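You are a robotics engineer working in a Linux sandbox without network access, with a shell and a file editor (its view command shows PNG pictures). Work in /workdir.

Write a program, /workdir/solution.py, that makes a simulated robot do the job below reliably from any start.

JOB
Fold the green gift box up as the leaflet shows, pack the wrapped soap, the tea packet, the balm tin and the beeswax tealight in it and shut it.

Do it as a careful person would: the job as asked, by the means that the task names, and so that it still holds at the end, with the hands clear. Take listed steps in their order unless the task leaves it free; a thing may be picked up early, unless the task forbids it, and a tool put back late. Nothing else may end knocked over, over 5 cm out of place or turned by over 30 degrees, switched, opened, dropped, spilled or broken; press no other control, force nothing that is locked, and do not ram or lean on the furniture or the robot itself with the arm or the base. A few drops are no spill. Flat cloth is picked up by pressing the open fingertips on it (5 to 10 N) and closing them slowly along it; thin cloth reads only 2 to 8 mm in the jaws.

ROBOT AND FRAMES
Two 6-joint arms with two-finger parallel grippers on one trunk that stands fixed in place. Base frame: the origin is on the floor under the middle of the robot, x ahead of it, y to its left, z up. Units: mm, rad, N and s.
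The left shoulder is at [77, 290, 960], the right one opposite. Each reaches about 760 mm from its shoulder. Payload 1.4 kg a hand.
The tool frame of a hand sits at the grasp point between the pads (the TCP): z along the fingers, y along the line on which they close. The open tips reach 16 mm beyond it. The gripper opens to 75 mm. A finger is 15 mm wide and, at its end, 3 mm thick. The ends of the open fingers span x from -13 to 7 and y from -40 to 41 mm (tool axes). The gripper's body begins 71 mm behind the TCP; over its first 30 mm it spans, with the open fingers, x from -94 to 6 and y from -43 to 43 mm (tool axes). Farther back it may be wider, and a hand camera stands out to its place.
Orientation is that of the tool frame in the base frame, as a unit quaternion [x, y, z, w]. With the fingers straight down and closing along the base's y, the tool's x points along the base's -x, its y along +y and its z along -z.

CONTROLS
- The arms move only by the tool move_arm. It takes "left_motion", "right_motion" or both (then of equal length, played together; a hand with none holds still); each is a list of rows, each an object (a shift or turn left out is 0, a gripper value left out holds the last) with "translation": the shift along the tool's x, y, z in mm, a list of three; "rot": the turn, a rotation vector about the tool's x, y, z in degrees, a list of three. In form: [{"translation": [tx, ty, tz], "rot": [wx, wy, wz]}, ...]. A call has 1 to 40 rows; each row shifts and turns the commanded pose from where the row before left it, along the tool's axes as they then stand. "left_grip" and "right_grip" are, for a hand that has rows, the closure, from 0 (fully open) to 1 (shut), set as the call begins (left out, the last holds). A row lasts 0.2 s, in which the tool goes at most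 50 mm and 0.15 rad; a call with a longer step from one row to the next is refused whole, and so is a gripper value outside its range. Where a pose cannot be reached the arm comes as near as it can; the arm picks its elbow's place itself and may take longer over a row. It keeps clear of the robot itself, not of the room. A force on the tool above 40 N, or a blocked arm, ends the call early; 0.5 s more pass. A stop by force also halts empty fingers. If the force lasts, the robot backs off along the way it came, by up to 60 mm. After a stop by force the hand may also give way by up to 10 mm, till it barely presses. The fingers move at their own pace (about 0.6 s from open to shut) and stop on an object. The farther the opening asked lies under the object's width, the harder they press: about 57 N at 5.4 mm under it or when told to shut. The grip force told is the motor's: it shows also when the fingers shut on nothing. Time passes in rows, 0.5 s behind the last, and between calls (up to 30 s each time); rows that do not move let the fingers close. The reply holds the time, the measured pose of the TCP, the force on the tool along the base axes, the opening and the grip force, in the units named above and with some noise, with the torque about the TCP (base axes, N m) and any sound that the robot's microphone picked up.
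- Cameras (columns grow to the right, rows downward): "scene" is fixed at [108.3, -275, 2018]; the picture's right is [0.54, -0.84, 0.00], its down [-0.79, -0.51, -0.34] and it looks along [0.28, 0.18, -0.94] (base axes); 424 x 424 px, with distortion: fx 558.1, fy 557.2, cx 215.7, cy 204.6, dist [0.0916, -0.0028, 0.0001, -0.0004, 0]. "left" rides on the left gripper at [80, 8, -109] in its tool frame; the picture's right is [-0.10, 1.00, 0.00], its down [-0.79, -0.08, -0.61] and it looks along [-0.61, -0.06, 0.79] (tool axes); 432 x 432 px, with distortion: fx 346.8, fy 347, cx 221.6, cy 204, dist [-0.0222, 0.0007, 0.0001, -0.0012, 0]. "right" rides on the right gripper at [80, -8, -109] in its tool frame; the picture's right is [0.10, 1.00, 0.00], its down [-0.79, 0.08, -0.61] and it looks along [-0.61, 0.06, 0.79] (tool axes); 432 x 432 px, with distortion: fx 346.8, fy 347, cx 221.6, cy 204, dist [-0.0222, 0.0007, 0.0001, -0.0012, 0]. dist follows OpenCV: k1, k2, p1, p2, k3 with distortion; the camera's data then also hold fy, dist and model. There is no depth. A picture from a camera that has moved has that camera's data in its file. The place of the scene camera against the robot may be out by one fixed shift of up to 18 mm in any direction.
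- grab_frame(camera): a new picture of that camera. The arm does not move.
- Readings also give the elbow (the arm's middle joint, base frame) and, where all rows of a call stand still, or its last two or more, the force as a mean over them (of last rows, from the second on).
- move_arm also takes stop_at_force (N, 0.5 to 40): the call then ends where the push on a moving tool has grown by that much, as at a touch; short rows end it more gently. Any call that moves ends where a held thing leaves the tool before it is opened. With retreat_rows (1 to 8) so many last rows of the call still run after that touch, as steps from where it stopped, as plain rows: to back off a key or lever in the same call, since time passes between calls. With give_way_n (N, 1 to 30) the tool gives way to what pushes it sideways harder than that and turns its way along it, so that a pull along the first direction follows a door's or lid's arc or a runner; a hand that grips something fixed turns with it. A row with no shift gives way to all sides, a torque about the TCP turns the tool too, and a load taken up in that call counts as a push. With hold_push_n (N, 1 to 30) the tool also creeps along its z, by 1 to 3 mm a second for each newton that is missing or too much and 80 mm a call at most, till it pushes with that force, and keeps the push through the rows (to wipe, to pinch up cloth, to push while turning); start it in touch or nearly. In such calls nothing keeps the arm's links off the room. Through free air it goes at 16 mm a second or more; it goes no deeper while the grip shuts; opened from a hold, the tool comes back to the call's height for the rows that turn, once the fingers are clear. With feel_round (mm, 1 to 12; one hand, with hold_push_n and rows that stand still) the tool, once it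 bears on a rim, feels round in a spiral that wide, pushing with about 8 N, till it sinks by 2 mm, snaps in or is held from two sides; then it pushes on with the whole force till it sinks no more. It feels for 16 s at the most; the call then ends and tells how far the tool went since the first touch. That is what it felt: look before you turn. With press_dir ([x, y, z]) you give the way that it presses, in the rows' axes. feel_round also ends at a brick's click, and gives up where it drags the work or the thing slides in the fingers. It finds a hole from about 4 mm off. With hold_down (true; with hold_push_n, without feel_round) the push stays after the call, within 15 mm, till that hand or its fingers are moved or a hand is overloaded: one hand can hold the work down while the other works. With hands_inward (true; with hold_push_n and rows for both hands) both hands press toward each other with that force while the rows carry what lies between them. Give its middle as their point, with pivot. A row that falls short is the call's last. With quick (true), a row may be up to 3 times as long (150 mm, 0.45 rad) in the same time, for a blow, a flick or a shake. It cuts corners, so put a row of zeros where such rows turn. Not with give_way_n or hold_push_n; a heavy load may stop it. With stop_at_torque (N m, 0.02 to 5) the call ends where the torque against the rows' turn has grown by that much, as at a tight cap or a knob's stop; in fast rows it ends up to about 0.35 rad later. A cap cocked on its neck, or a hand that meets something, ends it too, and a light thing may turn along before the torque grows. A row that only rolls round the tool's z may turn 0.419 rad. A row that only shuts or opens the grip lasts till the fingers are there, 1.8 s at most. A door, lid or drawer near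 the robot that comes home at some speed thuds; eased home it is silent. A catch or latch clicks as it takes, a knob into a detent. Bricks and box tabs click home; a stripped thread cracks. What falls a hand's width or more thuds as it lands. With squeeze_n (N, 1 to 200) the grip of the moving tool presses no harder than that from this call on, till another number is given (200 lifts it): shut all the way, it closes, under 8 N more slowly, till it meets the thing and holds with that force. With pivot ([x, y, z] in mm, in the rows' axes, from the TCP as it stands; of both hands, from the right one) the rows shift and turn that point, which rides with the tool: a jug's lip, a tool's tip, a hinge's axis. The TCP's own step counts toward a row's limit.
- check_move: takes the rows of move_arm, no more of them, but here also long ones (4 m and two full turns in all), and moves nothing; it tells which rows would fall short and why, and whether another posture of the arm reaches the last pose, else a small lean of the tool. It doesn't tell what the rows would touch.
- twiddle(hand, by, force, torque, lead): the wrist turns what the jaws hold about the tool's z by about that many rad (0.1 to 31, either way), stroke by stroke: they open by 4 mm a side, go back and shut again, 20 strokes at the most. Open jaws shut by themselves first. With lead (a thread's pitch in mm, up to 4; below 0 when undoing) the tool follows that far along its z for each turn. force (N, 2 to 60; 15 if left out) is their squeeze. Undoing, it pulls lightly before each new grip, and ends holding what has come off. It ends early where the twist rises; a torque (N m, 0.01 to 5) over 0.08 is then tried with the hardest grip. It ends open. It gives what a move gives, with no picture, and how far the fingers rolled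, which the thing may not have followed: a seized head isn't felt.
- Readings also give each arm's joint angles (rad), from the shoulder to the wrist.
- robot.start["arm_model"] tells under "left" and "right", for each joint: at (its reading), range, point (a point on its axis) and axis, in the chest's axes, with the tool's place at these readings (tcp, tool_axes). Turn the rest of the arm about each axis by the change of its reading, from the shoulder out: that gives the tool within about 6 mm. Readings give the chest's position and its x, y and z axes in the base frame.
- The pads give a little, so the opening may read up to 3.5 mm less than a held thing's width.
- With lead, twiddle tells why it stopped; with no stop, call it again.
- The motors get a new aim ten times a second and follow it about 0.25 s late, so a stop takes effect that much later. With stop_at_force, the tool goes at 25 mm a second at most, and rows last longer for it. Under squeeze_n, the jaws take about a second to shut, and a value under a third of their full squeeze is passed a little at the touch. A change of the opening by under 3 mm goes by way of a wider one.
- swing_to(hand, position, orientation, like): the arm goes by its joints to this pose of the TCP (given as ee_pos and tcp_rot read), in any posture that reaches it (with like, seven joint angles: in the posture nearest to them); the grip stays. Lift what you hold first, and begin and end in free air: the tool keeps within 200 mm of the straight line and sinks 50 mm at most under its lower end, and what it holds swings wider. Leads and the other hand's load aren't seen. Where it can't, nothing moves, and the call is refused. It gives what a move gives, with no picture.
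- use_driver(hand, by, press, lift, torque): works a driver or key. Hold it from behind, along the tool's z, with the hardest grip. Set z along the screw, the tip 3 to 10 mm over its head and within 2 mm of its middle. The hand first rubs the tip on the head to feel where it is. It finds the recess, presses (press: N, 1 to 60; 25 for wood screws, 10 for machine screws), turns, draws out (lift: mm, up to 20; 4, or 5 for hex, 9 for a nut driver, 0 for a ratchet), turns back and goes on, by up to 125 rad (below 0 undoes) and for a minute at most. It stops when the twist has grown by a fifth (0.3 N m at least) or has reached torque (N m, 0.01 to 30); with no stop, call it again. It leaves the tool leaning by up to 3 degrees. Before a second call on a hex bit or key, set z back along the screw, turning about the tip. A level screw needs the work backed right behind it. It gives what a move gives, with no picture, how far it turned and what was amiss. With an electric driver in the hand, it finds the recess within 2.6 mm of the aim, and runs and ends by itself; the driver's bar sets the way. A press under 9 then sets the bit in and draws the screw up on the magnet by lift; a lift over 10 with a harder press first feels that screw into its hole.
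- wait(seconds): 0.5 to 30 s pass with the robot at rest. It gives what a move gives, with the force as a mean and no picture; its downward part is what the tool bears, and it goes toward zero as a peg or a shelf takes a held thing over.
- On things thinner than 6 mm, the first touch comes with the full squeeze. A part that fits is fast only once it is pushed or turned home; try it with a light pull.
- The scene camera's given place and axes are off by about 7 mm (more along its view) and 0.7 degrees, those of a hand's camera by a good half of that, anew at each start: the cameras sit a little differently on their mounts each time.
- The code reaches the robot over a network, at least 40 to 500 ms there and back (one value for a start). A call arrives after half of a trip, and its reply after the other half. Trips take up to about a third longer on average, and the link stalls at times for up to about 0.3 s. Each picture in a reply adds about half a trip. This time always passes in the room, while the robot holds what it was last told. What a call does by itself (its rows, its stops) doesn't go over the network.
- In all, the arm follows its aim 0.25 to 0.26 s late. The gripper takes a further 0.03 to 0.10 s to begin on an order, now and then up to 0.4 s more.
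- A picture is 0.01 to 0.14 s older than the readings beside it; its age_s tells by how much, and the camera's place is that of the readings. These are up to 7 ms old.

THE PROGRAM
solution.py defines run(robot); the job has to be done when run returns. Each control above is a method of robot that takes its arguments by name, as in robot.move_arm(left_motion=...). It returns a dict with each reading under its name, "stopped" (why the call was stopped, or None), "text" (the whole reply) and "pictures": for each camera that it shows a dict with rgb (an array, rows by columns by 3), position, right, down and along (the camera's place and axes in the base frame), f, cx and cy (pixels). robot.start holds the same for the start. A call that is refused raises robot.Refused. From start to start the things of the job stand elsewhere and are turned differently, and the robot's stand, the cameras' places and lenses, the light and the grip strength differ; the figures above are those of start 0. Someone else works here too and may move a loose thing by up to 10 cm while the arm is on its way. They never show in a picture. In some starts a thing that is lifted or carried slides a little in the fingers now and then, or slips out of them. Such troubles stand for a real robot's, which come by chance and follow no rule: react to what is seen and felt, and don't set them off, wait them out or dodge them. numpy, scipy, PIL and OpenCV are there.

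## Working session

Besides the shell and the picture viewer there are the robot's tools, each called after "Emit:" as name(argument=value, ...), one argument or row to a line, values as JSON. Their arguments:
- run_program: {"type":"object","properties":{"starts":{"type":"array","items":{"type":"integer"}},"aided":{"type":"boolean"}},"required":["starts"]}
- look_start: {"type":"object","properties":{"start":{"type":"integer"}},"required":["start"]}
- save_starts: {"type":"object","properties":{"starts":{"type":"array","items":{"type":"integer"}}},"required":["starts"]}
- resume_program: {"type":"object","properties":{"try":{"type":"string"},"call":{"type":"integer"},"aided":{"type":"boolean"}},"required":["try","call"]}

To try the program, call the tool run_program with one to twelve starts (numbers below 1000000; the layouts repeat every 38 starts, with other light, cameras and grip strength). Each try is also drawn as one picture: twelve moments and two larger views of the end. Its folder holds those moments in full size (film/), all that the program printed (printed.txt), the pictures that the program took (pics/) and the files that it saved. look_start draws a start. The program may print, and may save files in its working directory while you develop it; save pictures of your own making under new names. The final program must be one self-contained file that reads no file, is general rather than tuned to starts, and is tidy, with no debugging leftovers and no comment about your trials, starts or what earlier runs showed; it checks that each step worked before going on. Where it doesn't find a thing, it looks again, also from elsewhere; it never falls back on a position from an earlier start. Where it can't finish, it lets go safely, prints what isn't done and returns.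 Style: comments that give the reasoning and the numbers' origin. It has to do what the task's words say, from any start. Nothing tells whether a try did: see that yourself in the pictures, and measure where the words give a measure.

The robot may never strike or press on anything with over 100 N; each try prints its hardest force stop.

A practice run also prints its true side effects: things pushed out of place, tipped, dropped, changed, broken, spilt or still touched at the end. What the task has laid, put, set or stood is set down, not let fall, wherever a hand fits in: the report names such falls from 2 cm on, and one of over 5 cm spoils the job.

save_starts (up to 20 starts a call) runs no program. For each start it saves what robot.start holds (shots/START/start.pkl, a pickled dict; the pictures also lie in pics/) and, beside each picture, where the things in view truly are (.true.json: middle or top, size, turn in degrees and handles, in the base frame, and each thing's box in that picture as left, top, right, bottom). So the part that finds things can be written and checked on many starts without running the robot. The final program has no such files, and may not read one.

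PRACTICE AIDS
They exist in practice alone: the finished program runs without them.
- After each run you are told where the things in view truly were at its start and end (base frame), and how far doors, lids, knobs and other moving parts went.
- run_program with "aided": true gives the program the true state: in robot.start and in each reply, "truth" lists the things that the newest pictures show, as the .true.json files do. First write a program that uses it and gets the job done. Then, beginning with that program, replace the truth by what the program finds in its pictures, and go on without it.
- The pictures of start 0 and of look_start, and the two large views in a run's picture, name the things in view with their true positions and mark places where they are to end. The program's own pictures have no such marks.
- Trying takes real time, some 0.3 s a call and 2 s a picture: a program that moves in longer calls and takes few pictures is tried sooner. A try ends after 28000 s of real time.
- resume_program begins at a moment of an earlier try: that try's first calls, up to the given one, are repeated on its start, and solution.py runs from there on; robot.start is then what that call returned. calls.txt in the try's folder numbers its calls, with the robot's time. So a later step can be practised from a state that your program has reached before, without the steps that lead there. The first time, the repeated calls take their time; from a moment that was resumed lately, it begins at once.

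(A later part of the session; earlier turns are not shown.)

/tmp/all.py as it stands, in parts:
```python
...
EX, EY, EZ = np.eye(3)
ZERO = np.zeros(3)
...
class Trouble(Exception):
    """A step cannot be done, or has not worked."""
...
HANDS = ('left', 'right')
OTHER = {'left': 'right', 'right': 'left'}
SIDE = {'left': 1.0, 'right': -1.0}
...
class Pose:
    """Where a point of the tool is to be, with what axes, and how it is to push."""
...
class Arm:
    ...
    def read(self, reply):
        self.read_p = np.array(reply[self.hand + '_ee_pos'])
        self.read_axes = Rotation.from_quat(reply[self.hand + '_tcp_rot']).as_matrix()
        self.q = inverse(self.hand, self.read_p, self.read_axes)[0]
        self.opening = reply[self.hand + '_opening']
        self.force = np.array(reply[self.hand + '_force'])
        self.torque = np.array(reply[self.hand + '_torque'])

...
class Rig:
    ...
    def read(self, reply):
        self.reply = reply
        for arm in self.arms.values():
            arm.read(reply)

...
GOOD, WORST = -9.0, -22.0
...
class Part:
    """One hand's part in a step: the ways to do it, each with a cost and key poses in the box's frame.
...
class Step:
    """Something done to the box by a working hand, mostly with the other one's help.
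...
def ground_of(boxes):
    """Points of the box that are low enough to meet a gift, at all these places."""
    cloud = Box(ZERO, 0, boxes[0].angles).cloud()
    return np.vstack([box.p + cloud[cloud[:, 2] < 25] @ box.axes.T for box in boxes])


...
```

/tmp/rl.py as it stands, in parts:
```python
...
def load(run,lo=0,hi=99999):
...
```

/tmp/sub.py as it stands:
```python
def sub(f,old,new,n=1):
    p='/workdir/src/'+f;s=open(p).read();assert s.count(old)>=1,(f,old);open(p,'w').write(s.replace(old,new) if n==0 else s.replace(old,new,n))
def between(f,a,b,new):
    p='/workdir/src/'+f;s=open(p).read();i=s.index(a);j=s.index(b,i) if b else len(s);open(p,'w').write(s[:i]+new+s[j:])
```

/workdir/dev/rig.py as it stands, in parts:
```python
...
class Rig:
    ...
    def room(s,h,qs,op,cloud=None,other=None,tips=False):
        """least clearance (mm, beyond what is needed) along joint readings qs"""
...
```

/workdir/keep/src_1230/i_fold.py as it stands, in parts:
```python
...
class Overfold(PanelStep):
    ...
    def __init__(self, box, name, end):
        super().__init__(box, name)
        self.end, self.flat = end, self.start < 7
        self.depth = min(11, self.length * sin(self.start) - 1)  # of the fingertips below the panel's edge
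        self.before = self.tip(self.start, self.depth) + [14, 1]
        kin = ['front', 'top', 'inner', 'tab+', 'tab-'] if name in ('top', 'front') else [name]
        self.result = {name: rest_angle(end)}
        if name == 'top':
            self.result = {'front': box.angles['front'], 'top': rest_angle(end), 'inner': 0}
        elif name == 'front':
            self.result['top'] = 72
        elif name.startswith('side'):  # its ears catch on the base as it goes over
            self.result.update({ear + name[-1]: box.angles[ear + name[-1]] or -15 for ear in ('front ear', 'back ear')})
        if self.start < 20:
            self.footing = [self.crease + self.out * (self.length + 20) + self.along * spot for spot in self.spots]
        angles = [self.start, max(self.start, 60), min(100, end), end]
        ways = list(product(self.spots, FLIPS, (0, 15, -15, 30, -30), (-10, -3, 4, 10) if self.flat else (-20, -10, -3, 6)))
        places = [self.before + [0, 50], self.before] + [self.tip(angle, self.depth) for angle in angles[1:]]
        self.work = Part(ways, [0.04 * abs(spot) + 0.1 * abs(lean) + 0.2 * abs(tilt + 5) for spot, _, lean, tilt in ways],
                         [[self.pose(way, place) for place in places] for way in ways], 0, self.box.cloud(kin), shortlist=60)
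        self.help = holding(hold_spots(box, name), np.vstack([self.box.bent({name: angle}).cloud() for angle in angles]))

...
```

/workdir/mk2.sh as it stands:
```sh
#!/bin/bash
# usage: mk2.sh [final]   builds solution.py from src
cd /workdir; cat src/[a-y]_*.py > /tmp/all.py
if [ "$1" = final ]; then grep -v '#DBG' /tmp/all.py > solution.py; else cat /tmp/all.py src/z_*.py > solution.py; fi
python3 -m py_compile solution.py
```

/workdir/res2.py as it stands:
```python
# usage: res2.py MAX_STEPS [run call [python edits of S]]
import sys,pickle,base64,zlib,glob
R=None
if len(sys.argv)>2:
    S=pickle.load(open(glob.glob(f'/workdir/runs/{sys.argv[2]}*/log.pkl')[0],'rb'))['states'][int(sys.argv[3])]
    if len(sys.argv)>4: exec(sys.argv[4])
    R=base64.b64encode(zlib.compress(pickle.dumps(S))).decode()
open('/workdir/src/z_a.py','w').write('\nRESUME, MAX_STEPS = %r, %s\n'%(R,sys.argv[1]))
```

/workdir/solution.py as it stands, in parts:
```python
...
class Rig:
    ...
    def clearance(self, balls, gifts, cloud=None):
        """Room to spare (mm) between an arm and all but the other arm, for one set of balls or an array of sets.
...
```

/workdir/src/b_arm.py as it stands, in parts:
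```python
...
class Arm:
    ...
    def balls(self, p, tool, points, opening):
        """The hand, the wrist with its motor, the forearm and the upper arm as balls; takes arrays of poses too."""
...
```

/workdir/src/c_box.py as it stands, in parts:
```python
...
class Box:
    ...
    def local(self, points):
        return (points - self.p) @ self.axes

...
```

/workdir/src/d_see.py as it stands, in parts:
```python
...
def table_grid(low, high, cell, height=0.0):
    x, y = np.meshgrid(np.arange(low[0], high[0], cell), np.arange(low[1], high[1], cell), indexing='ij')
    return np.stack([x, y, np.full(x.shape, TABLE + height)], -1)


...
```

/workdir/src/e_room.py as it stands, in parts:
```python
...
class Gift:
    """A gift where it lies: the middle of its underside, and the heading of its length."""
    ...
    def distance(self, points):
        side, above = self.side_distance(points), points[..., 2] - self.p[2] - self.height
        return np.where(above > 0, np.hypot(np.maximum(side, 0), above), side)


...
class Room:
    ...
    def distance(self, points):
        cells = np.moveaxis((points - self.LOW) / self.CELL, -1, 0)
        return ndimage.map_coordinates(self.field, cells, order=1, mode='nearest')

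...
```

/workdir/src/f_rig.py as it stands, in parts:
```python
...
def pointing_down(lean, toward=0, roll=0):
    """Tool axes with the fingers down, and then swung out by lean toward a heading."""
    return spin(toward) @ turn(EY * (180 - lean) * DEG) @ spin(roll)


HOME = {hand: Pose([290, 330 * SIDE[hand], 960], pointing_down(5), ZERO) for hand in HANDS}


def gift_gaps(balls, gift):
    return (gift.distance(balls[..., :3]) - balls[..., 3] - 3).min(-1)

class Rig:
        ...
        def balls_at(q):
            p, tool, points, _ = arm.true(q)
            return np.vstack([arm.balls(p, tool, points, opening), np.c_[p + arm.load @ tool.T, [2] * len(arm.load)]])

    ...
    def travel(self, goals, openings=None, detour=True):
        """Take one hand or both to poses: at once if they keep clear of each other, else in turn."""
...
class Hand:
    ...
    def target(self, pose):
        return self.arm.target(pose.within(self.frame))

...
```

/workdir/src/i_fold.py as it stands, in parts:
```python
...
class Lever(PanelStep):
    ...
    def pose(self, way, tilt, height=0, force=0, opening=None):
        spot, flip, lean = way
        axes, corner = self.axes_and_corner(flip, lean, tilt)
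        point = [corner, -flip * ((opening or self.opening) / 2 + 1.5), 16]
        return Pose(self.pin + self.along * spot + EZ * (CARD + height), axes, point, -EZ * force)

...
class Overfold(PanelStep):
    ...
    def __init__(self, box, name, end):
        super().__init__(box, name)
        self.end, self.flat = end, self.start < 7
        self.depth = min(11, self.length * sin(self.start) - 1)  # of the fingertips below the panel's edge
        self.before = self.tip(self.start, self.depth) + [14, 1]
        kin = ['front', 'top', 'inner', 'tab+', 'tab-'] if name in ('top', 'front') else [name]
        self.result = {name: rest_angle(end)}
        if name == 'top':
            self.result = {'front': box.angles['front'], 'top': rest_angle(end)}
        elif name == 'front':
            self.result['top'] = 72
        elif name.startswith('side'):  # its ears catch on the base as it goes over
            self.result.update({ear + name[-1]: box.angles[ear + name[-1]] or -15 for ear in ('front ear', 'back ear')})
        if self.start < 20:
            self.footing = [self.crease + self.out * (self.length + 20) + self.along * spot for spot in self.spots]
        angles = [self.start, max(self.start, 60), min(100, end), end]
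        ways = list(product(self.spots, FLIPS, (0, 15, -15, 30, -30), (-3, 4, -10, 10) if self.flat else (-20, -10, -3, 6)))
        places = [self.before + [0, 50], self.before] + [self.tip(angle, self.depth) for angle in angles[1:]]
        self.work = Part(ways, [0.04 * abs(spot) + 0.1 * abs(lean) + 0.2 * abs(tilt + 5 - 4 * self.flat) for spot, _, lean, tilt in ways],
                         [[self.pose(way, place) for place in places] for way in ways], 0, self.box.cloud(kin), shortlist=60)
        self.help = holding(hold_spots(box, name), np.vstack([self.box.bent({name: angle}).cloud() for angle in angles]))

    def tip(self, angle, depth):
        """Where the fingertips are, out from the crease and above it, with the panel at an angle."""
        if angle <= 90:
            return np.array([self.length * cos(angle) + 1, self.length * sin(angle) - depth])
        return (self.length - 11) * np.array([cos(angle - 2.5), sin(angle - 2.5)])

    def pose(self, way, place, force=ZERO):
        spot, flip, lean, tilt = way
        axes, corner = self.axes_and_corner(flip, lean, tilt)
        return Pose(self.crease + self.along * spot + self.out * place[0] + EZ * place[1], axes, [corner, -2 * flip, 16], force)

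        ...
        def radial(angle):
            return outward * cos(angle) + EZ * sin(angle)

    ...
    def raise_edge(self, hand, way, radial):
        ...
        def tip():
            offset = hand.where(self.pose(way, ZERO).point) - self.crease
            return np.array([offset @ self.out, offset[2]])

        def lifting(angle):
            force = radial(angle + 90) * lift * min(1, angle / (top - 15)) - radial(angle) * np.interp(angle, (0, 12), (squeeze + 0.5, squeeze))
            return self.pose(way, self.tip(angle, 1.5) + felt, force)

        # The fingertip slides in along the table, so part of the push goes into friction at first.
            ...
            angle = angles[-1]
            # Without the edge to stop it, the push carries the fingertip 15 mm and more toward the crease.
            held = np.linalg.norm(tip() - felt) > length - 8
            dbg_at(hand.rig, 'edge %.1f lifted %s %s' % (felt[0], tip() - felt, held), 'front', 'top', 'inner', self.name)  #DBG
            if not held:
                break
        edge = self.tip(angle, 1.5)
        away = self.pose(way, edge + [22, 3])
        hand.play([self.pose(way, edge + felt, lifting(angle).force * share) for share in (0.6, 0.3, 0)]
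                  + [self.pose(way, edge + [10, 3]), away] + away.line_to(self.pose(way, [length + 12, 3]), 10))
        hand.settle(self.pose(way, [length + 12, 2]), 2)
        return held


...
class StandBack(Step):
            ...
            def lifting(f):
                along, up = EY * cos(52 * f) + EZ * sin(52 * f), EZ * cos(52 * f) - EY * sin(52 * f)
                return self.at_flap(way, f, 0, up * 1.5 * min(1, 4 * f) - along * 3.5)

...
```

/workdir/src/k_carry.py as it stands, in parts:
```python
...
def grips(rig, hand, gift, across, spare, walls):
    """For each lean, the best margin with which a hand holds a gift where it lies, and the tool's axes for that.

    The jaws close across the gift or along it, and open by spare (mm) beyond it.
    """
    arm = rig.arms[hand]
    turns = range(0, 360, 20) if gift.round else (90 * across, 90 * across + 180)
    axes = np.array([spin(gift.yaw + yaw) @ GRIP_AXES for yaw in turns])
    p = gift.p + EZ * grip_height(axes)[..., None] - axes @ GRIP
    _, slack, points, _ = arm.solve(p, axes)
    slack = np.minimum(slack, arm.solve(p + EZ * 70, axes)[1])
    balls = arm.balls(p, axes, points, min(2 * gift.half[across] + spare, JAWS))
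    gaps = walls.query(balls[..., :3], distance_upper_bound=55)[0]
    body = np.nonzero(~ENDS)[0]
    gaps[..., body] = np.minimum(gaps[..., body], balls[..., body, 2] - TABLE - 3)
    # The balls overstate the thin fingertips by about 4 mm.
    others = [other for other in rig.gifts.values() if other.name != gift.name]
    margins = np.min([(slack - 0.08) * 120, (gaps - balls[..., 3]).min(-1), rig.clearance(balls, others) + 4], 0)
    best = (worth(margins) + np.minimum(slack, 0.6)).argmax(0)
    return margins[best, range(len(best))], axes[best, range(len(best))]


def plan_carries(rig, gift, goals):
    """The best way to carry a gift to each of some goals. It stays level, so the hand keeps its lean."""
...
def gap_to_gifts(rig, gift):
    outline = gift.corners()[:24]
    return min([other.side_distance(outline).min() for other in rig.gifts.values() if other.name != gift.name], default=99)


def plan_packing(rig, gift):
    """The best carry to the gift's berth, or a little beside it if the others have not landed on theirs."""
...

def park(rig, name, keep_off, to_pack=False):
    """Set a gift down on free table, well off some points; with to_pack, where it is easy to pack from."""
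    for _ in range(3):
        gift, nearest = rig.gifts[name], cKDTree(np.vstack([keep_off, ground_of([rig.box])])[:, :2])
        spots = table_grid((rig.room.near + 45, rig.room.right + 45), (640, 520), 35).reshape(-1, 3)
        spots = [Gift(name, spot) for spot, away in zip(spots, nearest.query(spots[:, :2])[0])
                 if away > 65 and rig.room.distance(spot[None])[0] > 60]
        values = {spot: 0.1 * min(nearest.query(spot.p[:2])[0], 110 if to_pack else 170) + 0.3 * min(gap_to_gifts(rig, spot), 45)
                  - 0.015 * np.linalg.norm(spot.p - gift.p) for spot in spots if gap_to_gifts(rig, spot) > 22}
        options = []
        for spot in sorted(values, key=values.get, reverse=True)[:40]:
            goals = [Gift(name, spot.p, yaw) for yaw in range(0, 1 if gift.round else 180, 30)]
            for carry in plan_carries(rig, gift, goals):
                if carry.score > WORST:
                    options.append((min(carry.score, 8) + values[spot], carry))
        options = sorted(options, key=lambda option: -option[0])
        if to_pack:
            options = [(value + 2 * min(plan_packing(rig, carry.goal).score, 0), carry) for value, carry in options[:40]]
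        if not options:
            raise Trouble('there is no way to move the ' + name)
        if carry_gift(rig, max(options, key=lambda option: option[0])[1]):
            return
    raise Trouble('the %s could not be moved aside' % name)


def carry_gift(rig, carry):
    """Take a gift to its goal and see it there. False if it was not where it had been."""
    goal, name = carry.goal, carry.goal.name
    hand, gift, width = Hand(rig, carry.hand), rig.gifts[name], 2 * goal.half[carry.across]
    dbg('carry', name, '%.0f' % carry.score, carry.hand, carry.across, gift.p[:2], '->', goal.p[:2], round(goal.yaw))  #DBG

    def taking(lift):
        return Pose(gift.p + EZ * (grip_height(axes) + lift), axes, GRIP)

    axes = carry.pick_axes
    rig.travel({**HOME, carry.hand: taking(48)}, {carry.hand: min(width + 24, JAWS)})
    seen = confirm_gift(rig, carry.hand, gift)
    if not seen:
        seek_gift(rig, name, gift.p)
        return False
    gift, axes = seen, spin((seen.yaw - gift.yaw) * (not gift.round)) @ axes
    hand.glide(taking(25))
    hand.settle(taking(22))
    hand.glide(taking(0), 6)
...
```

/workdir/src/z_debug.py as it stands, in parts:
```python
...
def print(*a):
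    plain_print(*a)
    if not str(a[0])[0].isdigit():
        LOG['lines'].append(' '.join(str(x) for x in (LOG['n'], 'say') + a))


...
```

```bash
cd /workdir; cat /tmp/dry.py; grep -n -B12 -A5 "no way to move" runs/059_start0/lines.txt | cut -c1-220 | head -60
```

```text
# dry run with a perfect robot and perfect sight.  usage: dry.py run[:call] | start N (get_bearings only)
import os;os.environ['OMP_NUM_THREADS']='1'
import sys,glob,pickle,time,json
os.chdir('/tmp')
exec(compile(open('/workdir/solution.py').read(),'solution.py','exec'))
arg=sys.argv[1]
d=pickle.load(open('/workdir/shots/19/start.pkl','rb'));d.update(truth=[],stopped=None,text='');RIG=[];PICS=d['pictures'];HELD={}
class Fake:
    start=d
    class Refused(Exception): pass
    def move_arm(s,**k):
        rig=RIG[0]
        for h in HANDS:
            if h+'_grip' in k:
                fr=sys._getframe(1);w=0
                while fr:
                    n=fr.f_code.co_qualname
                    if k.get('squeeze_n',200)<50 or k[h+'_grip']==1 and 'squeeze_n' in k: w=max(w,fr.f_locals['width']-1 if n=='carry_gift' else {'FoldEar.perform':2,'Tow.perform':8,'Lever.perform':30}.get(n,0))
                    fr=fr.f_back
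                d[h+'_opening']=max(75*(1-k[h+'_grip']),w)
            if h+'_motion' in k:
                p,R=forward(h,rig.arms[h].aim)[:2];d[h+'_ee_pos']=p.tolist();d[h+'_tcp_rot']=Rotation.from_matrix(R).as_quat().tolist()
                assert 0<len(k[h+'_motion'])<=40
                for r in k[h+'_motion']: assert np.linalg.norm(r['translation'])<=50 and np.linalg.norm(r['rot'])*DEG<=0.15
        LOG['rows']=LOG.get('rows',0)+max(len(k.get(h+'_motion',[])) for h in HANDS)
        return d
    def grab_frame(s,camera):
        a=RIG[0].arms[camera];c=RIG[0].cameras[camera];ax=a.read_axes@c.given[1];LOG['pics']=LOG.get('pics',0)+1
        return dict(text='',pictures={camera:dict(PICS[camera],position=a.read_p+a.read_axes@c.given[0],right=ax[:,0],down=ax[:,1],along=ax[:,2])})
    def swing_to(s,**k): return d
i0=Rig.__init__;r0=dbg_restore
def init(s,r): i0(s,r);RIG.append(s)
Rig.__init__=init
def dbg_restore(robot,S): RIG.append(r0(robot,S));return RIG[0]
def dbg_dump(): open('/tmp/lines.txt','w').write('\n'.join(LOG['lines']))
if arg!='start':
    import base64,zlib
    run_,_,call=arg.partition(':');St=pickle.load(open(glob.glob(f'/workdir/runs/{run_}*/log.pkl')[0],'rb'))['states'];S=St[int(call) if call else min(St)]
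    RESUME=base64.b64encode(zlib.compress(pickle.dumps(S)));MAX_STEPS=int(sys.argv[2]) if len(sys.argv)>2 else 99
    def measure_box(views,guess,unsure): return guess,np.zeros(20),0.9
    def confirm_box(rig,hand): rig.snap(hand)
    def dbg_box(*a): pass
    def note_gift(rig,name,views,middle=None,reach=0): return rig.gifts[name]
    def confirm_gift(rig,hand,gift): trace_gift(rig.snap(hand),gift,rig.box);return gift
    def settle_together(*a): pass
    e0=Overfold.raise_edge
    Overfold.raise_edge=lambda *a:e0(*a) or True
    MOST_TRIES=3;rest_angle=lambda a:0.62*(a-13)
else:
    def search_box(*a): return Box([396,-121],9),80000
    f0=fit_boxes
    def fit_boxes(g,reaches,*a,**k): f0(g,reaches[:1],*a,**k);[setattr(x,'errors',np.zeros(18)) for x in RIG[0].arms.values()];return [(g[0][0],None,.9)]
    def seek_gift(*a): pass
run(Fake());print('rows',LOG.get('rows'),'pics',LOG.get('pics'))
```

```bash
cd /workdir; cat > /tmp/ed.py <<'E'
exec(open('/tmp/sub.py').read())
between('k_carry.py','def park(','def carry_gift(','''def park(rig, name, keep_off, to_pack=False):
    """Set a gift down on free table, well off some points; with to_pack, where it is easy to pack from."""
    nearest = cKDTree(np.vstack([keep_off, ground_of([rig.box])])[:, :2])

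    def value(spot):
        gaps = nearest.query(spot.p[:2])[0], rig.room.distance(spot.p[None])[0], gap_to_gifts(rig, spot)
        if min(np.subtract(gaps, (65, 60, 22))) < 0:
            return -np.inf
        x, y, _ = rig.box.local(spot.p)
        in_lane = abs(x) < 80 and 0 < y < 480 and rig.box.angles['back'] < 33  # a hand must get under the lid from there
        return np.minimum(gaps, (110 if to_pack else 170, 120, 45)) @ (0.1, 0.1, 0.3) - 0.015 * np.linalg.norm(spot.p - gift.p) - 6 * in_lane

    for _ in range(3):
        gift, options = rig.gifts[name], []
        spots = table_grid((rig.room.near + 45, rig.room.right + 45), (640, 520), 35).reshape(-1, 3)
        values = {spot: value(spot) for spot in (Gift(name, p) for p in spots)}
        for spot in sorted(values, key=values.get, reverse=True)[:150]:
            if values[spot] == -np.inf or len(options) > (30 if gift.round else 120):
                break
            goals = [Gift(name, spot.p, yaw) for yaw in range(0, 1 if gift.round else 180, 30)]
            options += [(min(carry.score, 8) + values[spot], carry) for carry in plan_carries(rig, gift, goals) if carry.score > WORST]
        options.sort(key=lambda option: -option[0])
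        if to_pack:
            options = [(value + 2 * min(plan_packing(rig, carry.goal).score, 0), carry) for value, carry in options[:40]]
        if not options:
            raise Trouble('there is no way to move the ' + name)
        if carry_gift(rig, max(options, key=lambda option: option[0])[1]):
            return
    raise Trouble('the %s could not be moved aside' % name)


''')
E
python3 /tmp/ed.py; python3 res2.py 99; ./mk2.sh; grep -n "no way" runs/059*/lines.txt runs/060*/lines.txt | head; python3 - <<'E'
import pickle
print(sorted(pickle.load(open('/workdir/runs/059_start0/log.pkl','rb'))['states']))
E
time python3 /tmp/dry.py 061_start5; grep -E "plan|carry|say|best|pack|shift" /tmp/lines.txt | cut -c1-170
```

```text
[37, 51, 64, 84, 143, 164, 187, 259, 282, 301, 322, 327, 330, 333, 336, 339, 342, 345, 348, 351, 354, 357, 360]
179 end  cpu 25
42 plan Lever side+ -5 ('right', (0, -1, 0), None)
54 plan Overfold side+ 4 ('right', (-35, -1, 30, 6), ((-45, 50, 3.0), 178))
68 plan Lever side- 4 ('left', (0, -1, 15), None)
80 plan Overfold side- -40 (None, None, None)
80 best place [ 430. -200.] 0 -2 value 15 of 180 32
80 shift ((14.0), 'left', ((-45, 150, 3.0), 54), ((-45, -95, 3.0), 0)) to [ 430. -200.  730.] 1.7763568394002505e-15
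90 plan Overfold side- -2 ('right', (35, -1, -15, -10), ((0, 50, 3.0), 287))
105 plan FoldEar front ear+ 4 ('right', (1, 36, 25), ((0, 170, 3.0), 54))
119 plan FoldEar front ear- 8 ('right', (-1, 0, -45), ((0, 170, 3.0), 5))
134 plan FoldEar back ear+ -40 (None, None, None)
134 best place [ 370. -150.] 0 1 value 64 of 187 133
134 shift ((14.0), 'left', ((-45, 225, 3.0), 16), ((0, -95, 3.0), 3)) to [ 370. -150.  730.] 1.7763568394002505e-15
143 plan FoldEar back ear+ 1 ('right', (1, 0, 10), ((0, 220, 3.0), 174))
157 plan FoldEar back ear- 4 ('right', (-1, 0, -45), ((0, 220, 3.0), 169))
172 plan Overfold top 10 ('right', (0, -1, 15, -10), ((0, 140, 3.0), 51))Traceback (most recent call last):
  File "/tmp/dry.py", line 54, in <module>
    run(Fake());print('rows',LOG.get('rows'),'pics',LOG.get('pics'))
    ~~~^^^^^^^^
  File "solution.py", line 2977, in run
  File "solution.py", line 2816, in do_job
  File "solution.py", line 3006, in advance
  File "solution.py", line 2792, in advance
  File "solution.py", line 2764, in work
  File "solution.py", line 1994, in perform
  File "solution.py", line 1994, in <genexpr>
  File "/tmp/dry.py", line 47, in <lambda>
    Overfold.raise_edge=lambda *a:e0(*a) or True
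                                  ~~^^^^
  File "solution.py", line 2047, in raise_edge
AttributeError: 'Pose' object has no attribute 'force'

real	0m25.704s
user	0m25.559s
sys	0m0.143s
```

```bash
cd /workdir; cat > /tmp/ed.py <<'E'
exec(open('/tmp/sub.py').read())
sub('i_fold.py','''        def lifting(angle):
            force = radial(angle + 90) * lift * min(1, angle / (top - 15)) - radial(angle) * np.interp(angle, (0, 12), (squeeze + 0.5, squeeze))
            return self.pose(way, self.tip(angle, 1.5) + felt, force)
''','''        def lifting(angle, share=1):
            force = radial(angle + 90) * lift * min(1, angle / (top - 15)) - radial(angle) * (squeeze + 0.5 * (angle < 8))
            return self.pose(way, self.tip(angle, 1.5) + felt, force * share)
''')
sub('i_fold.py',"[self.pose(way, edge + felt, lifting(angle).force * share) for share in (0.6, 0.3, 0)]","[lifting(angle, share) for share in (0.6, 0.3, 0)]")
sub('i_fold.py',"""        self.work = Part(ways, [0.04 * abs(spot) + 0.1 * abs(lean) + 0.2 * abs(tilt + 5 - 4 * self.flat) for spot, _, lean, tilt in ways],
                         [[""","""        # Fingertips that lean in over a flat panel tend to ride up its edge.
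        costs = [0.04 * abs(spot) + 0.1 * abs(lean) + 0.2 * abs(tilt + 5) + 6 * (self.flat and tilt < -3) for spot, _, lean, tilt in ways]
        self.work = Part(ways, costs, [[""")
sub('i_fold.py',"(-3, 4, -10, 10) if self.flat","(-10, -3, 4, 10) if self.flat")
E
python3 /tmp/ed.py; ./mk2.sh; time python3 /tmp/dry.py 061_start5; grep -E "plan|carry|say|best|pack|shift" /tmp/lines.txt | cut -c1-170 | tail -n +14;  python3 /tmp/dry.py 059_start0:322 3; grep -E "plan|carry|say|best|pack|shift" /tmp/lines.txt | cut -c1-170
```

```text
Carrying the tea packet: no free way for the left hand
337 end  cpu 50
157 plan FoldEar back ear- 4 ('right', (-1, 0, -45), ((0, 220, 3.0), 169))
172 plan Overfold top 9 ('right', (0, -1, 15, -3), ((0, 140, 3.0), 51))
190 plan Overfold front 1 ('right', (0, -1, 0, -10), ((0, 20, 3.0), 172))
206 plan RollIn front 9 ('right', (-1, 25), ((0, 95, 3.0), 54))
226 plan Lever wing+ 4 ('left', (0, 1, 0), None)
238 plan Overfold wing+ 2 ('left', (0, 1, -30, -3), ((-32, 165, 3.0), 69))
254 plan Lever wing- 4 ('left', (0, -1, 25), None)
266 plan Overfold wing- -40 (None, None, None)
266 best place [ 340. -150.] -30 8 value 16 of 225 80
266 shift ((15.0), 'right', (0, 1, 0), None) to [ 340. -150.  730.] -30.0
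275 plan Overfold wing- 8 ('left', (-15, 1, 15, -10), ((32, 165, 3.0), 141))
289 plan Lever flap 3 ('left', (0, 1, -15), None)
301 plan StandBack back -24 ('left', (1, -30), ((-20, -5, 3.0), 138))
301 best place [ 370. -250.] 0 -7 value -9 of 225 34
301 shift ((15.0), 'right', (0, 1, 0), None) to [ 370. -250.  730.] 0.0
310 plan StandBack back -7 ('left', (1, 0), ((-20, -5, 3.0), 198))
325 pack tea packet -5
325 carry tea packet -5 left 0 [341.  271.5] -> [ 334. -223.] 0
330   tea packet gripped 59.0 [341.2 270.7 744.1] | None
331 say Carrying the tea packet: no free way for the left hand
377 end  cpu 8
rows 432 pics 12
324 plan FoldEar back ear+ -40 (None, None, None)
324 best place [ 451. -200.] 15 3 value 50 of 161 41
324 shift ((12.9), 'left', ((0, 150, 3.0), 236), ((-45, -95, 3.0), 13)) to [ 451. -200.  730.] 15.0
335 plan FoldEar back ear+ 3 ('right', (1, 0, -10), ((0, 220, 3.0), 173))
349 plan FoldEar back ear- 6 ('right', (-1, -12, -45), ((0, 220, 3.0), 49))
363 plan Overfold top 10 ('right', (0, -1, 15, -10), ((0, 140, 3.0), 52))Traceback (most recent call last):
  File "solution.py", line 2641, in carry_gift
  File "solution.py", line 1340, in travel
  File "solution.py", line 1320, in route
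Trouble: no free way for the left hand

During handling of the above exception, another exception occurred:

Traceback (most recent call last):
  File "/tmp/dry.py", line 54, in <module>
    run(Fake());print('rows',LOG.get('rows'),'pics',LOG.get('pics'))
    ~~~^^^^^^^^
  File "solution.py", line 2978, in run
  File "solution.py", line 2817, in do_job
  File "solution.py", line 3007, in advance
  File "solution.py", line 2795, in advance
  File "solution.py", line 2776, in pack
  File "solution.py", line 2652, in carry_gift
  File "solution.py", line 1593, in seek_gift
  File "/tmp/dry.py", line 43, in note_gift
    def note_gift(rig,name,views,middle=None,reach=0): return rig.gifts[name]
                                                              ~~~~~~~~~^^^^^^
KeyError: 'tea packet'

real	0m50.921s
user	0m50.655s
sys	0m0.180s
```

```bash
cd /workdir; cat > /tmp/dbg_route.py <<'E'
import re
s=open('/tmp/dry.py').read()
s=s.replace("open('/workdir/solution.py').read()","open('/workdir/solution.py').read().replace(\"            if gaps.min() > best[0] + 2:\",\"            if len(arm.load): k=gaps.argmin();print('route',len(stops),gaps[[0,-1]].round(),gaps.min().round(),k,len(gaps),[(j,balls[k][j].round()) for j in [np.argmin([self.clearance(np.tile(b,(len(balls[k]),1)),self.gifts.values(),cloud) for b in balls[k]])]])\\n            if gaps.min() > best[0] + 2:\")")
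exec(s)
E
python3 /tmp/dbg_route.py 061_start5 2>&1 | grep route | head -20; sed -n 150,290p src/b_arm.py
```

```text
route 0 [-3. -6.] -15.0 21 35 [(np.int64(59), array([ 120.,  245., 1026.,   42.]))]
route 2 [-3. -6.] -14.0 36 47 [(np.int64(8), array([347., -67., 908.,  22.]))]
route 2 [-3. -6.] -15.0 43 49 [(np.int64(8), array([338., -69., 906.,  22.]))]
route 2 [-3. -6.] -12.0 52 57 [(np.int64(8), array([341., -75., 894.,  22.]))]
route 2 [-3. -6.] -12.0 62 67 [(np.int64(8), array([341., -76., 895.,  22.]))]
route 2 [-3. -6.] -48.0 12 57 [(np.int64(59), array([  28.,  308., 1033.,   42.]))]
route 2 [-3. -6.] -74.0 23 65 [(np.int64(8), array([  64.,  293., 1007.,   22.]))]
route 3 [-3. -6.] -14.0 69 75 [(np.int64(8), array([340., -73., 904.,  22.]))]
route 1 [-3. -6.] -15.0 57 63 [(np.int64(8), array([355., -55., 894.,  22.]))]
  File "solution.py", line 1321, in route
  File "/tmp/dbg_route.py", line 4, in <module>
        count = int(max(np.linalg.norm(goal.p - self.p) / step, np.linalg.norm(rotation) / 0.1) + 1)
        return [Pose(self.p + (goal.p - self.p) * f, self.axes @ turn(rotation * f), ZERO) for f in blend(0, 1, count)]


class Arm:
    """One arm: its readings, its calibration and the command it was last given."""

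    def __init__(self, hand, start):
        self.hand, self.origin = hand, shoulder(hand)
        # Found by the calibration: the joints' zeros, then shift and turn of
        # the shoulder, then shift and turn of the camera on its mount.
        self.errors = np.zeros(18)
        self.load = np.zeros((0, 3))  # corners of what the hand carries, tool frame
        self.pinching = False  # whether the jaws are meant to be holding something
        self.read(start)
        self.forget_command()

    def read(self, reply):
        self.read_p = np.array(reply[self.hand + '_ee_pos'])
        self.read_axes = Rotation.from_quat(reply[self.hand + '_tcp_rot']).as_matrix()
        self.q = inverse(self.hand, self.read_p, self.read_axes)[0]
        self.opening = reply[self.hand + '_opening']
        self.force = np.array(reply[self.hand + '_force'])
        self.torque = np.array(reply[self.hand + '_torque'])

    def forget_command(self, trim=0):
        """After a stop the robot's command is where the arm stands."""
        self.command, self.aim = self.q.copy(), self.q.copy()
        self.way, self.lead, self.trim = np.zeros(6), np.zeros(6), np.zeros(6) + trim

    def lean_on_play(self):
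        """Which side of its play each joint lies on: its motor has last pulled toward the command."""
        return np.clip((self.q - self.command) / (0.6 * LAG), -1, 1)

    def true(self, q, play=0):
        """As forward(), for where the arm truly is at the readings q."""
        p, tool, points, axes = forward(self.hand, q + self.errors[:6] + SAG * weight_torques(self.hand, q) + PLAY * play)
        tilt = turn(self.errors[9:12])
        return self.to_room(p), tilt @ tool, self.to_room(points), axes @ tilt.T

    def to_room(self, points):
        return self.origin + (points - self.origin) @ turn(self.errors[9:12]).T + self.errors[6:9]

    def pose(self):
        p, tool = self.true(self.q, self.lean_on_play())[:2]
        return Pose(p, tool, ZERO)

    def aimed_pose(self):
        p, tool = self.true(self.aim)[:2]
        return Pose(p, tool, ZERO)

    def where(self, point):
        """Where a point of the tool truly is."""
        pose = self.pose()
        return pose.p + pose.axes @ point

    def solve(self, p, tool):
        """Readings at which the tool is at these true poses (sag aside), and the room to the joints' stops."""
        tilt = turn(self.errors[9:12])
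        links, reach, points, axes = inverse(self.hand, self.origin + (p - self.origin - self.errors[6:9]) @ tilt,
                                             tilt.T @ tool)
        q = links - self.errors[:6]
        room = np.minimum(np.minimum(q, links) - Q_MIN, Q_MAX - np.maximum(q, links)).min(-1)
        return q, np.minimum(room, reach), self.to_room(points), axes

    def balls(self, p, tool, points, opening):
        """The hand, the wrist with its motor, the forearm and the upper arm as balls; takes arrays of poses too."""
        hand = hand_balls(self.hand, round(opening))
        t = np.linspace(0, 1, 7)[:, None]
        post, root, elbow, cuff, wrist = (points[..., None, k, :] for k in range(5))
        motor = unit(np.cross(wrist - cuff, np.cross(EZ, root - post)))
        centres = np.concatenate([hand[:, :3] @ np.swapaxes(tool, -1, -2) + p[..., None, :],
                                  wrist + motor * [[42], [80]], wrist + (cuff - wrist) * t[::3],
                                  cuff + (elbow - cuff) * t, root + (elbow - root) * t[2:]], -2)
        radii = np.broadcast_to(np.r_[hand[:, 3], ARM_RADII], centres.shape[:-1])
        return np.concatenate([centres, radii[..., None]], -1)

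    def balls_at(self, q, opening):
        return self.balls(*self.true(q)[:3], opening)

    def balls_now(self):
        return self.balls_at(self.q, self.opening)

    def target(self, pose):
        """Joint readings for a pose, and the lead beyond them that makes its push."""
        axes = pose.axes
        for _ in range(20):
            q, room, points, joint_axes = self.solve(pose.place - axes @ pose.point, axes)
            if room >= 0.04:
                break
            # At the edge of the range, keep the point and lean the hand outward.
            axes = turn(unit(cross(pose.place - self.origin, EZ)) * DEG) @ axes
        else:
            raise Trouble('the %s arm cannot reach %s' % (self.hand, pose.place.round()))
        p = pose.place - axes @ pose.point
        lead = sum(np.cross(joint_axes, p + axes @ point - points) @ force for point, force in pose.pushes)
        lead = lead / 1000 / STIFFNESS
        lead /= max(1, strain(np.cross(joint_axes, p - points), joint_axes, lead))
        return np.r_[q - SAG * weight_torques(self.hand, q), lead]

    def correct(self, target):
        """Trim the command so that joints which have stuck short of the target get there."""
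        error = target[:6] - self.q - PLAY * self.lean_on_play()
        stuck = np.abs(error) > 0.003
        lead = self.command - self.q - target[6:]
        self.aim, self.way = target[:6], np.where(stuck, np.sign(error), self.way)
        wanted = self.q + target[6:] + lead - np.clip(lead, -LAG, LAG) + 0.8 * error + LAG * self.way
        self.trim = np.where(stuck, wanted, self.command) - self.aim - target[6:] - (LAG + PLAY) * self.way

    def joint_line(self, start, goal):
        """Targets along a straight line of the joints, as fast as rows may go, easing in at the end."""
        poses = [forward(self.hand, q)[:2] for q in np.linspace(start, goal, 9)]
        pace = max(max(np.linalg.norm(a[0] - b[0]) / 40, np.linalg.norm(turn_between(a[1], b[1])) / 0.125)
                   for a, b in zip(poses, poses[1:]))
        count = int(8 * pace) + 1
        return [np.r_[start + (goal - start) * k / (count + 0.4), np.zeros(6)]
                for k in [*range(1, count + 1), count + 0.3, count + 0.4]]

    def rows(self, targets):
        """Rows for move_arm. Each joint is led by its friction's lag, the way it is going."""
        rows = []
        p0, tool0 = forward(self.hand, self.command)[:2]
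        for target in targets:
            self.way = np.clip(self.way + (target[:6] - self.aim) / 0.002, -1, 1)
            self.aim, self.lead = target[:6], target[6:]
            command = np.clip(self.aim + (LAG + PLAY) * self.way + self.trim + target[6:], Q_MIN + 0.03, Q_MAX - 0.03)
            while True:
                p, tool = forward(self.hand, command)[:2]
                rotation = turn_between(tool0, tool)
                excess = max(np.linalg.norm(p - p0) / 49, np.linalg.norm(rotation) / 0.147)
                if excess <= 1:
                    break
                command = self.command + (command - self.command) * 0.98 / excess
            rows.append({'translation': (tool0.T @ (p - p0)).tolist(), 'rot': (rotation / DEG).tolist()})
            self.command, p0, tool0 = command, p, tool
        return rows
```

```bash
cd /workdir; cat > /tmp/ed.py <<'E'
exec(open('/tmp/sub.py').read())
sub('k_carry.py',"""    gaps = walls.query(balls[..., :3], distance_upper_bound=55)[0]
""","""    gaps = np.min([walls.query(balls[..., :3] + EZ * lift, distance_upper_bound=55)[0] for lift in (0, 40, 80, 120)], 0)
""")
E
python3 /tmp/ed.py; ./mk2.sh; for r in 061_start5 061_start7; do python3 /tmp/dry.py $r 2>&1 | tail -3; grep -E "plan|carry|say|best|pack|shift" /tmp/lines.txt | cut -c1-170 | tail -n 18; done
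```

```text
done
453 end  cpu 77
rows 3134 pics 82
338 carry tea packet 10 right 0 [334. 259.] -> [ 344. -223.] 0
343   tea packet gripped 59.0 [336.4 258.1 745. ] | None
348   tea packet down 59.0 [ 344.5 -224.4  733.3] | None
352   tea packet left [ 344. -223.  733.] | None
352 pack soap -12
352 carry soap 15 left 0 [519.5 144.5] -> [474. 154.] 120
365 pack soap 2
365 carry soap 2 right 0 [474. 154.] -> [ 339. -271.] 0
379 pack balm tin -20
379 carry balm tin 16 left 0 [462.  252.5] -> [404. 224.] 0
392 pack balm tin 6
392 carry balm tin 6 right 0 [404. 224.] -> [ 413. -225.] 0
407 pack tealight -39
407 carry tealight 16 left 0 [369.5 402.5] -> [334. 259.] 0
420 pack tealight 0
420 carry tealight 0 right 0 [334. 259.] -> [ 413. -274.] 0
433 plan Shut lid -4 ('left', (1, -30), (1, 0))
452 say done
Not done the tea packet does not get into the box
392 end  cpu 41
rows 2723 pics 79
334 plan Lever flap 1 ('left', (-35, 1, -15), None)
346 plan StandBack back -11 ('left', (1, -30), ((-20, -5, 3.0), 138))
346 best place [ 403. -250.] 0 -7 value -8 of 194 26
346 shift ((15.0), 'right', (0, 1, 0), None) to [ 403. -250.  730.] 3.552713678800501e-15
355 plan StandBack back -7 ('left', (1, 0), ((-20, -5, 3.0), 198))
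370 pack tea packet -15
370 carry tea packet 16 left 0 [403. 233.] -> [403. 233.] 120
375   tea packet gripped 59.0 [403.2 232.2 742.5] | None
379   tea packet down 59.0 [403.  231.5 730.6] | None
383   tea packet left [403. 233. 730.] | None
383 pack tea packet 2
383 carry tea packet 2 right 0 [403. 233.] -> [ 372. -218.] 0
384 say Trouble: the hands are in each other's way
387 pack tea packet 2
387 carry tea packet 2 right 0 [403. 233.] -> [ 372. -218.] 0
388 say Trouble: the hands are in each other's way
391 pack tea packet 2
391 say Not done the tea packet does not get into the box
```

```bash
cd /workdir; cat > /tmp/ed.py <<'E'
exec(open('/tmp/sub.py').read())
sub('f_rig.py',"""for hand in HANDS}


def gift_gaps""","""for hand in HANDS}
ASIDE = {hand: Pose([240, 520 * SIDE[hand], 1000], pointing_down(5), ZERO) for hand in HANDS}  # lets the other arm reach across


def gift_gaps""")
sub('k_carry.py',"rig.travel({**HOME, carry.hand: taking(48)}","rig.travel({**ASIDE, carry.hand: taking(48)}")
sub('k_carry.py',"""    margins = np.min([(slack - 0.08) * 120, (gaps""","""    idle = rig.arms[OTHER[hand]]
    idle = idle.balls_at(idle.target(ASIDE[idle.hand])[:6], 0)
    apart = Step.gaps(balls.reshape(-1, *idle.shape), idle).reshape(slack.shape) - 40
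    margins = np.min([(slack - 0.08) * 120, apart, (gaps""")
E
python3 /tmp/ed.py; ./mk2.sh; for r in 061_start7 061_start8; do python3 /tmp/dry.py $r 2>&1 | tail -3; grep -E "plan|carry|say|best|pack|shift" /tmp/lines.txt | cut -c1-170 | grep -vE "gripped|down|left \[" | tail -n 18; done
```

```text
done
503 end  cpu 69
rows 3506 pics 95
383 carry tea packet 2 right 0 [403. 233.] -> [ 372. -218.] 0
396 pack soap -37
396 carry soap 14 left 1 [455.  351.5] -> [403. 233.] 120
409 pack soap 1
409 carry soap 1 right 0 [403. 233.] -> [ 372. -271.] 0
422 pack balm tin -17
422 carry balm tin 15 left 0 [613. 268.] -> [508. 163.] 0
435 pack balm tin 6
435 carry balm tin 6 right 0 [508. 163.] -> [ 446. -225.] 0
448 pack tealight -39
448 carry tealight 16 left 0 [530.  250.5] -> [473. 163.] 0
461 pack tealight 0
461 carry tealight 0 right 0 [473. 163.] -> [ 446. -274.] 0
474 plan Shut lid -40 (None, None, None)
474 best place [ 403. -150.] 0 12 value 11 of 217 128
474 shift ((15.0), 'right', (0, 1, 0), None) to [ 403. -150.  730.] 3.552713678800501e-15
483 plan Shut lid 12 ('left', (1, -15), (1, 0))
502 say done
done
434 end  cpu 65
rows 3033 pics 81
286 plan Overfold wing- 8 ('left', (-15, 1, 15, -10), ((32, 165, 3.0), 141))
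300 plan Lever flap 3 ('left', (0, 1, -15), None)
312 plan StandBack back -11 ('left', (1, -30), ((-20, -5, 3.0), 138))
312 best place [ 400. -150.] 15 -7 value -9 of 196 28
312 shift ((15.0), 'right', (0, 1, 0), None) to [ 400. -150.  730.] 14.999999999999993
321 carry tea packet 16 left 0 [401. 252.] -> [602. 237.] 60
334 carry balm tin 14 right 0 [312.5 276. ] -> [ 497. -393.] 0
347 plan StandBack back -7 ('left', (1, 0), ((-20, -5, 3.0), 198))
362 pack tea packet -2
362 carry tea packet -2 left 1 [602. 237.] -> [ 367.9 -130.6] 15
375 pack soap 3
375 carry soap 3 left 0 [477.5 234. ] -> [ 375.5 -178.3] 15
388 pack balm tin 6
388 carry balm tin 6 right 0 [ 497. -393.] -> [ 435.1 -114.7] 15
401 pack tealight 4
401 carry tealight 4 left 0 [531.5 150.5] -> [ 449.  -166.9] 15
414 plan Shut lid 9 ('left', (1, 0), (1, -15))
433 say done
```

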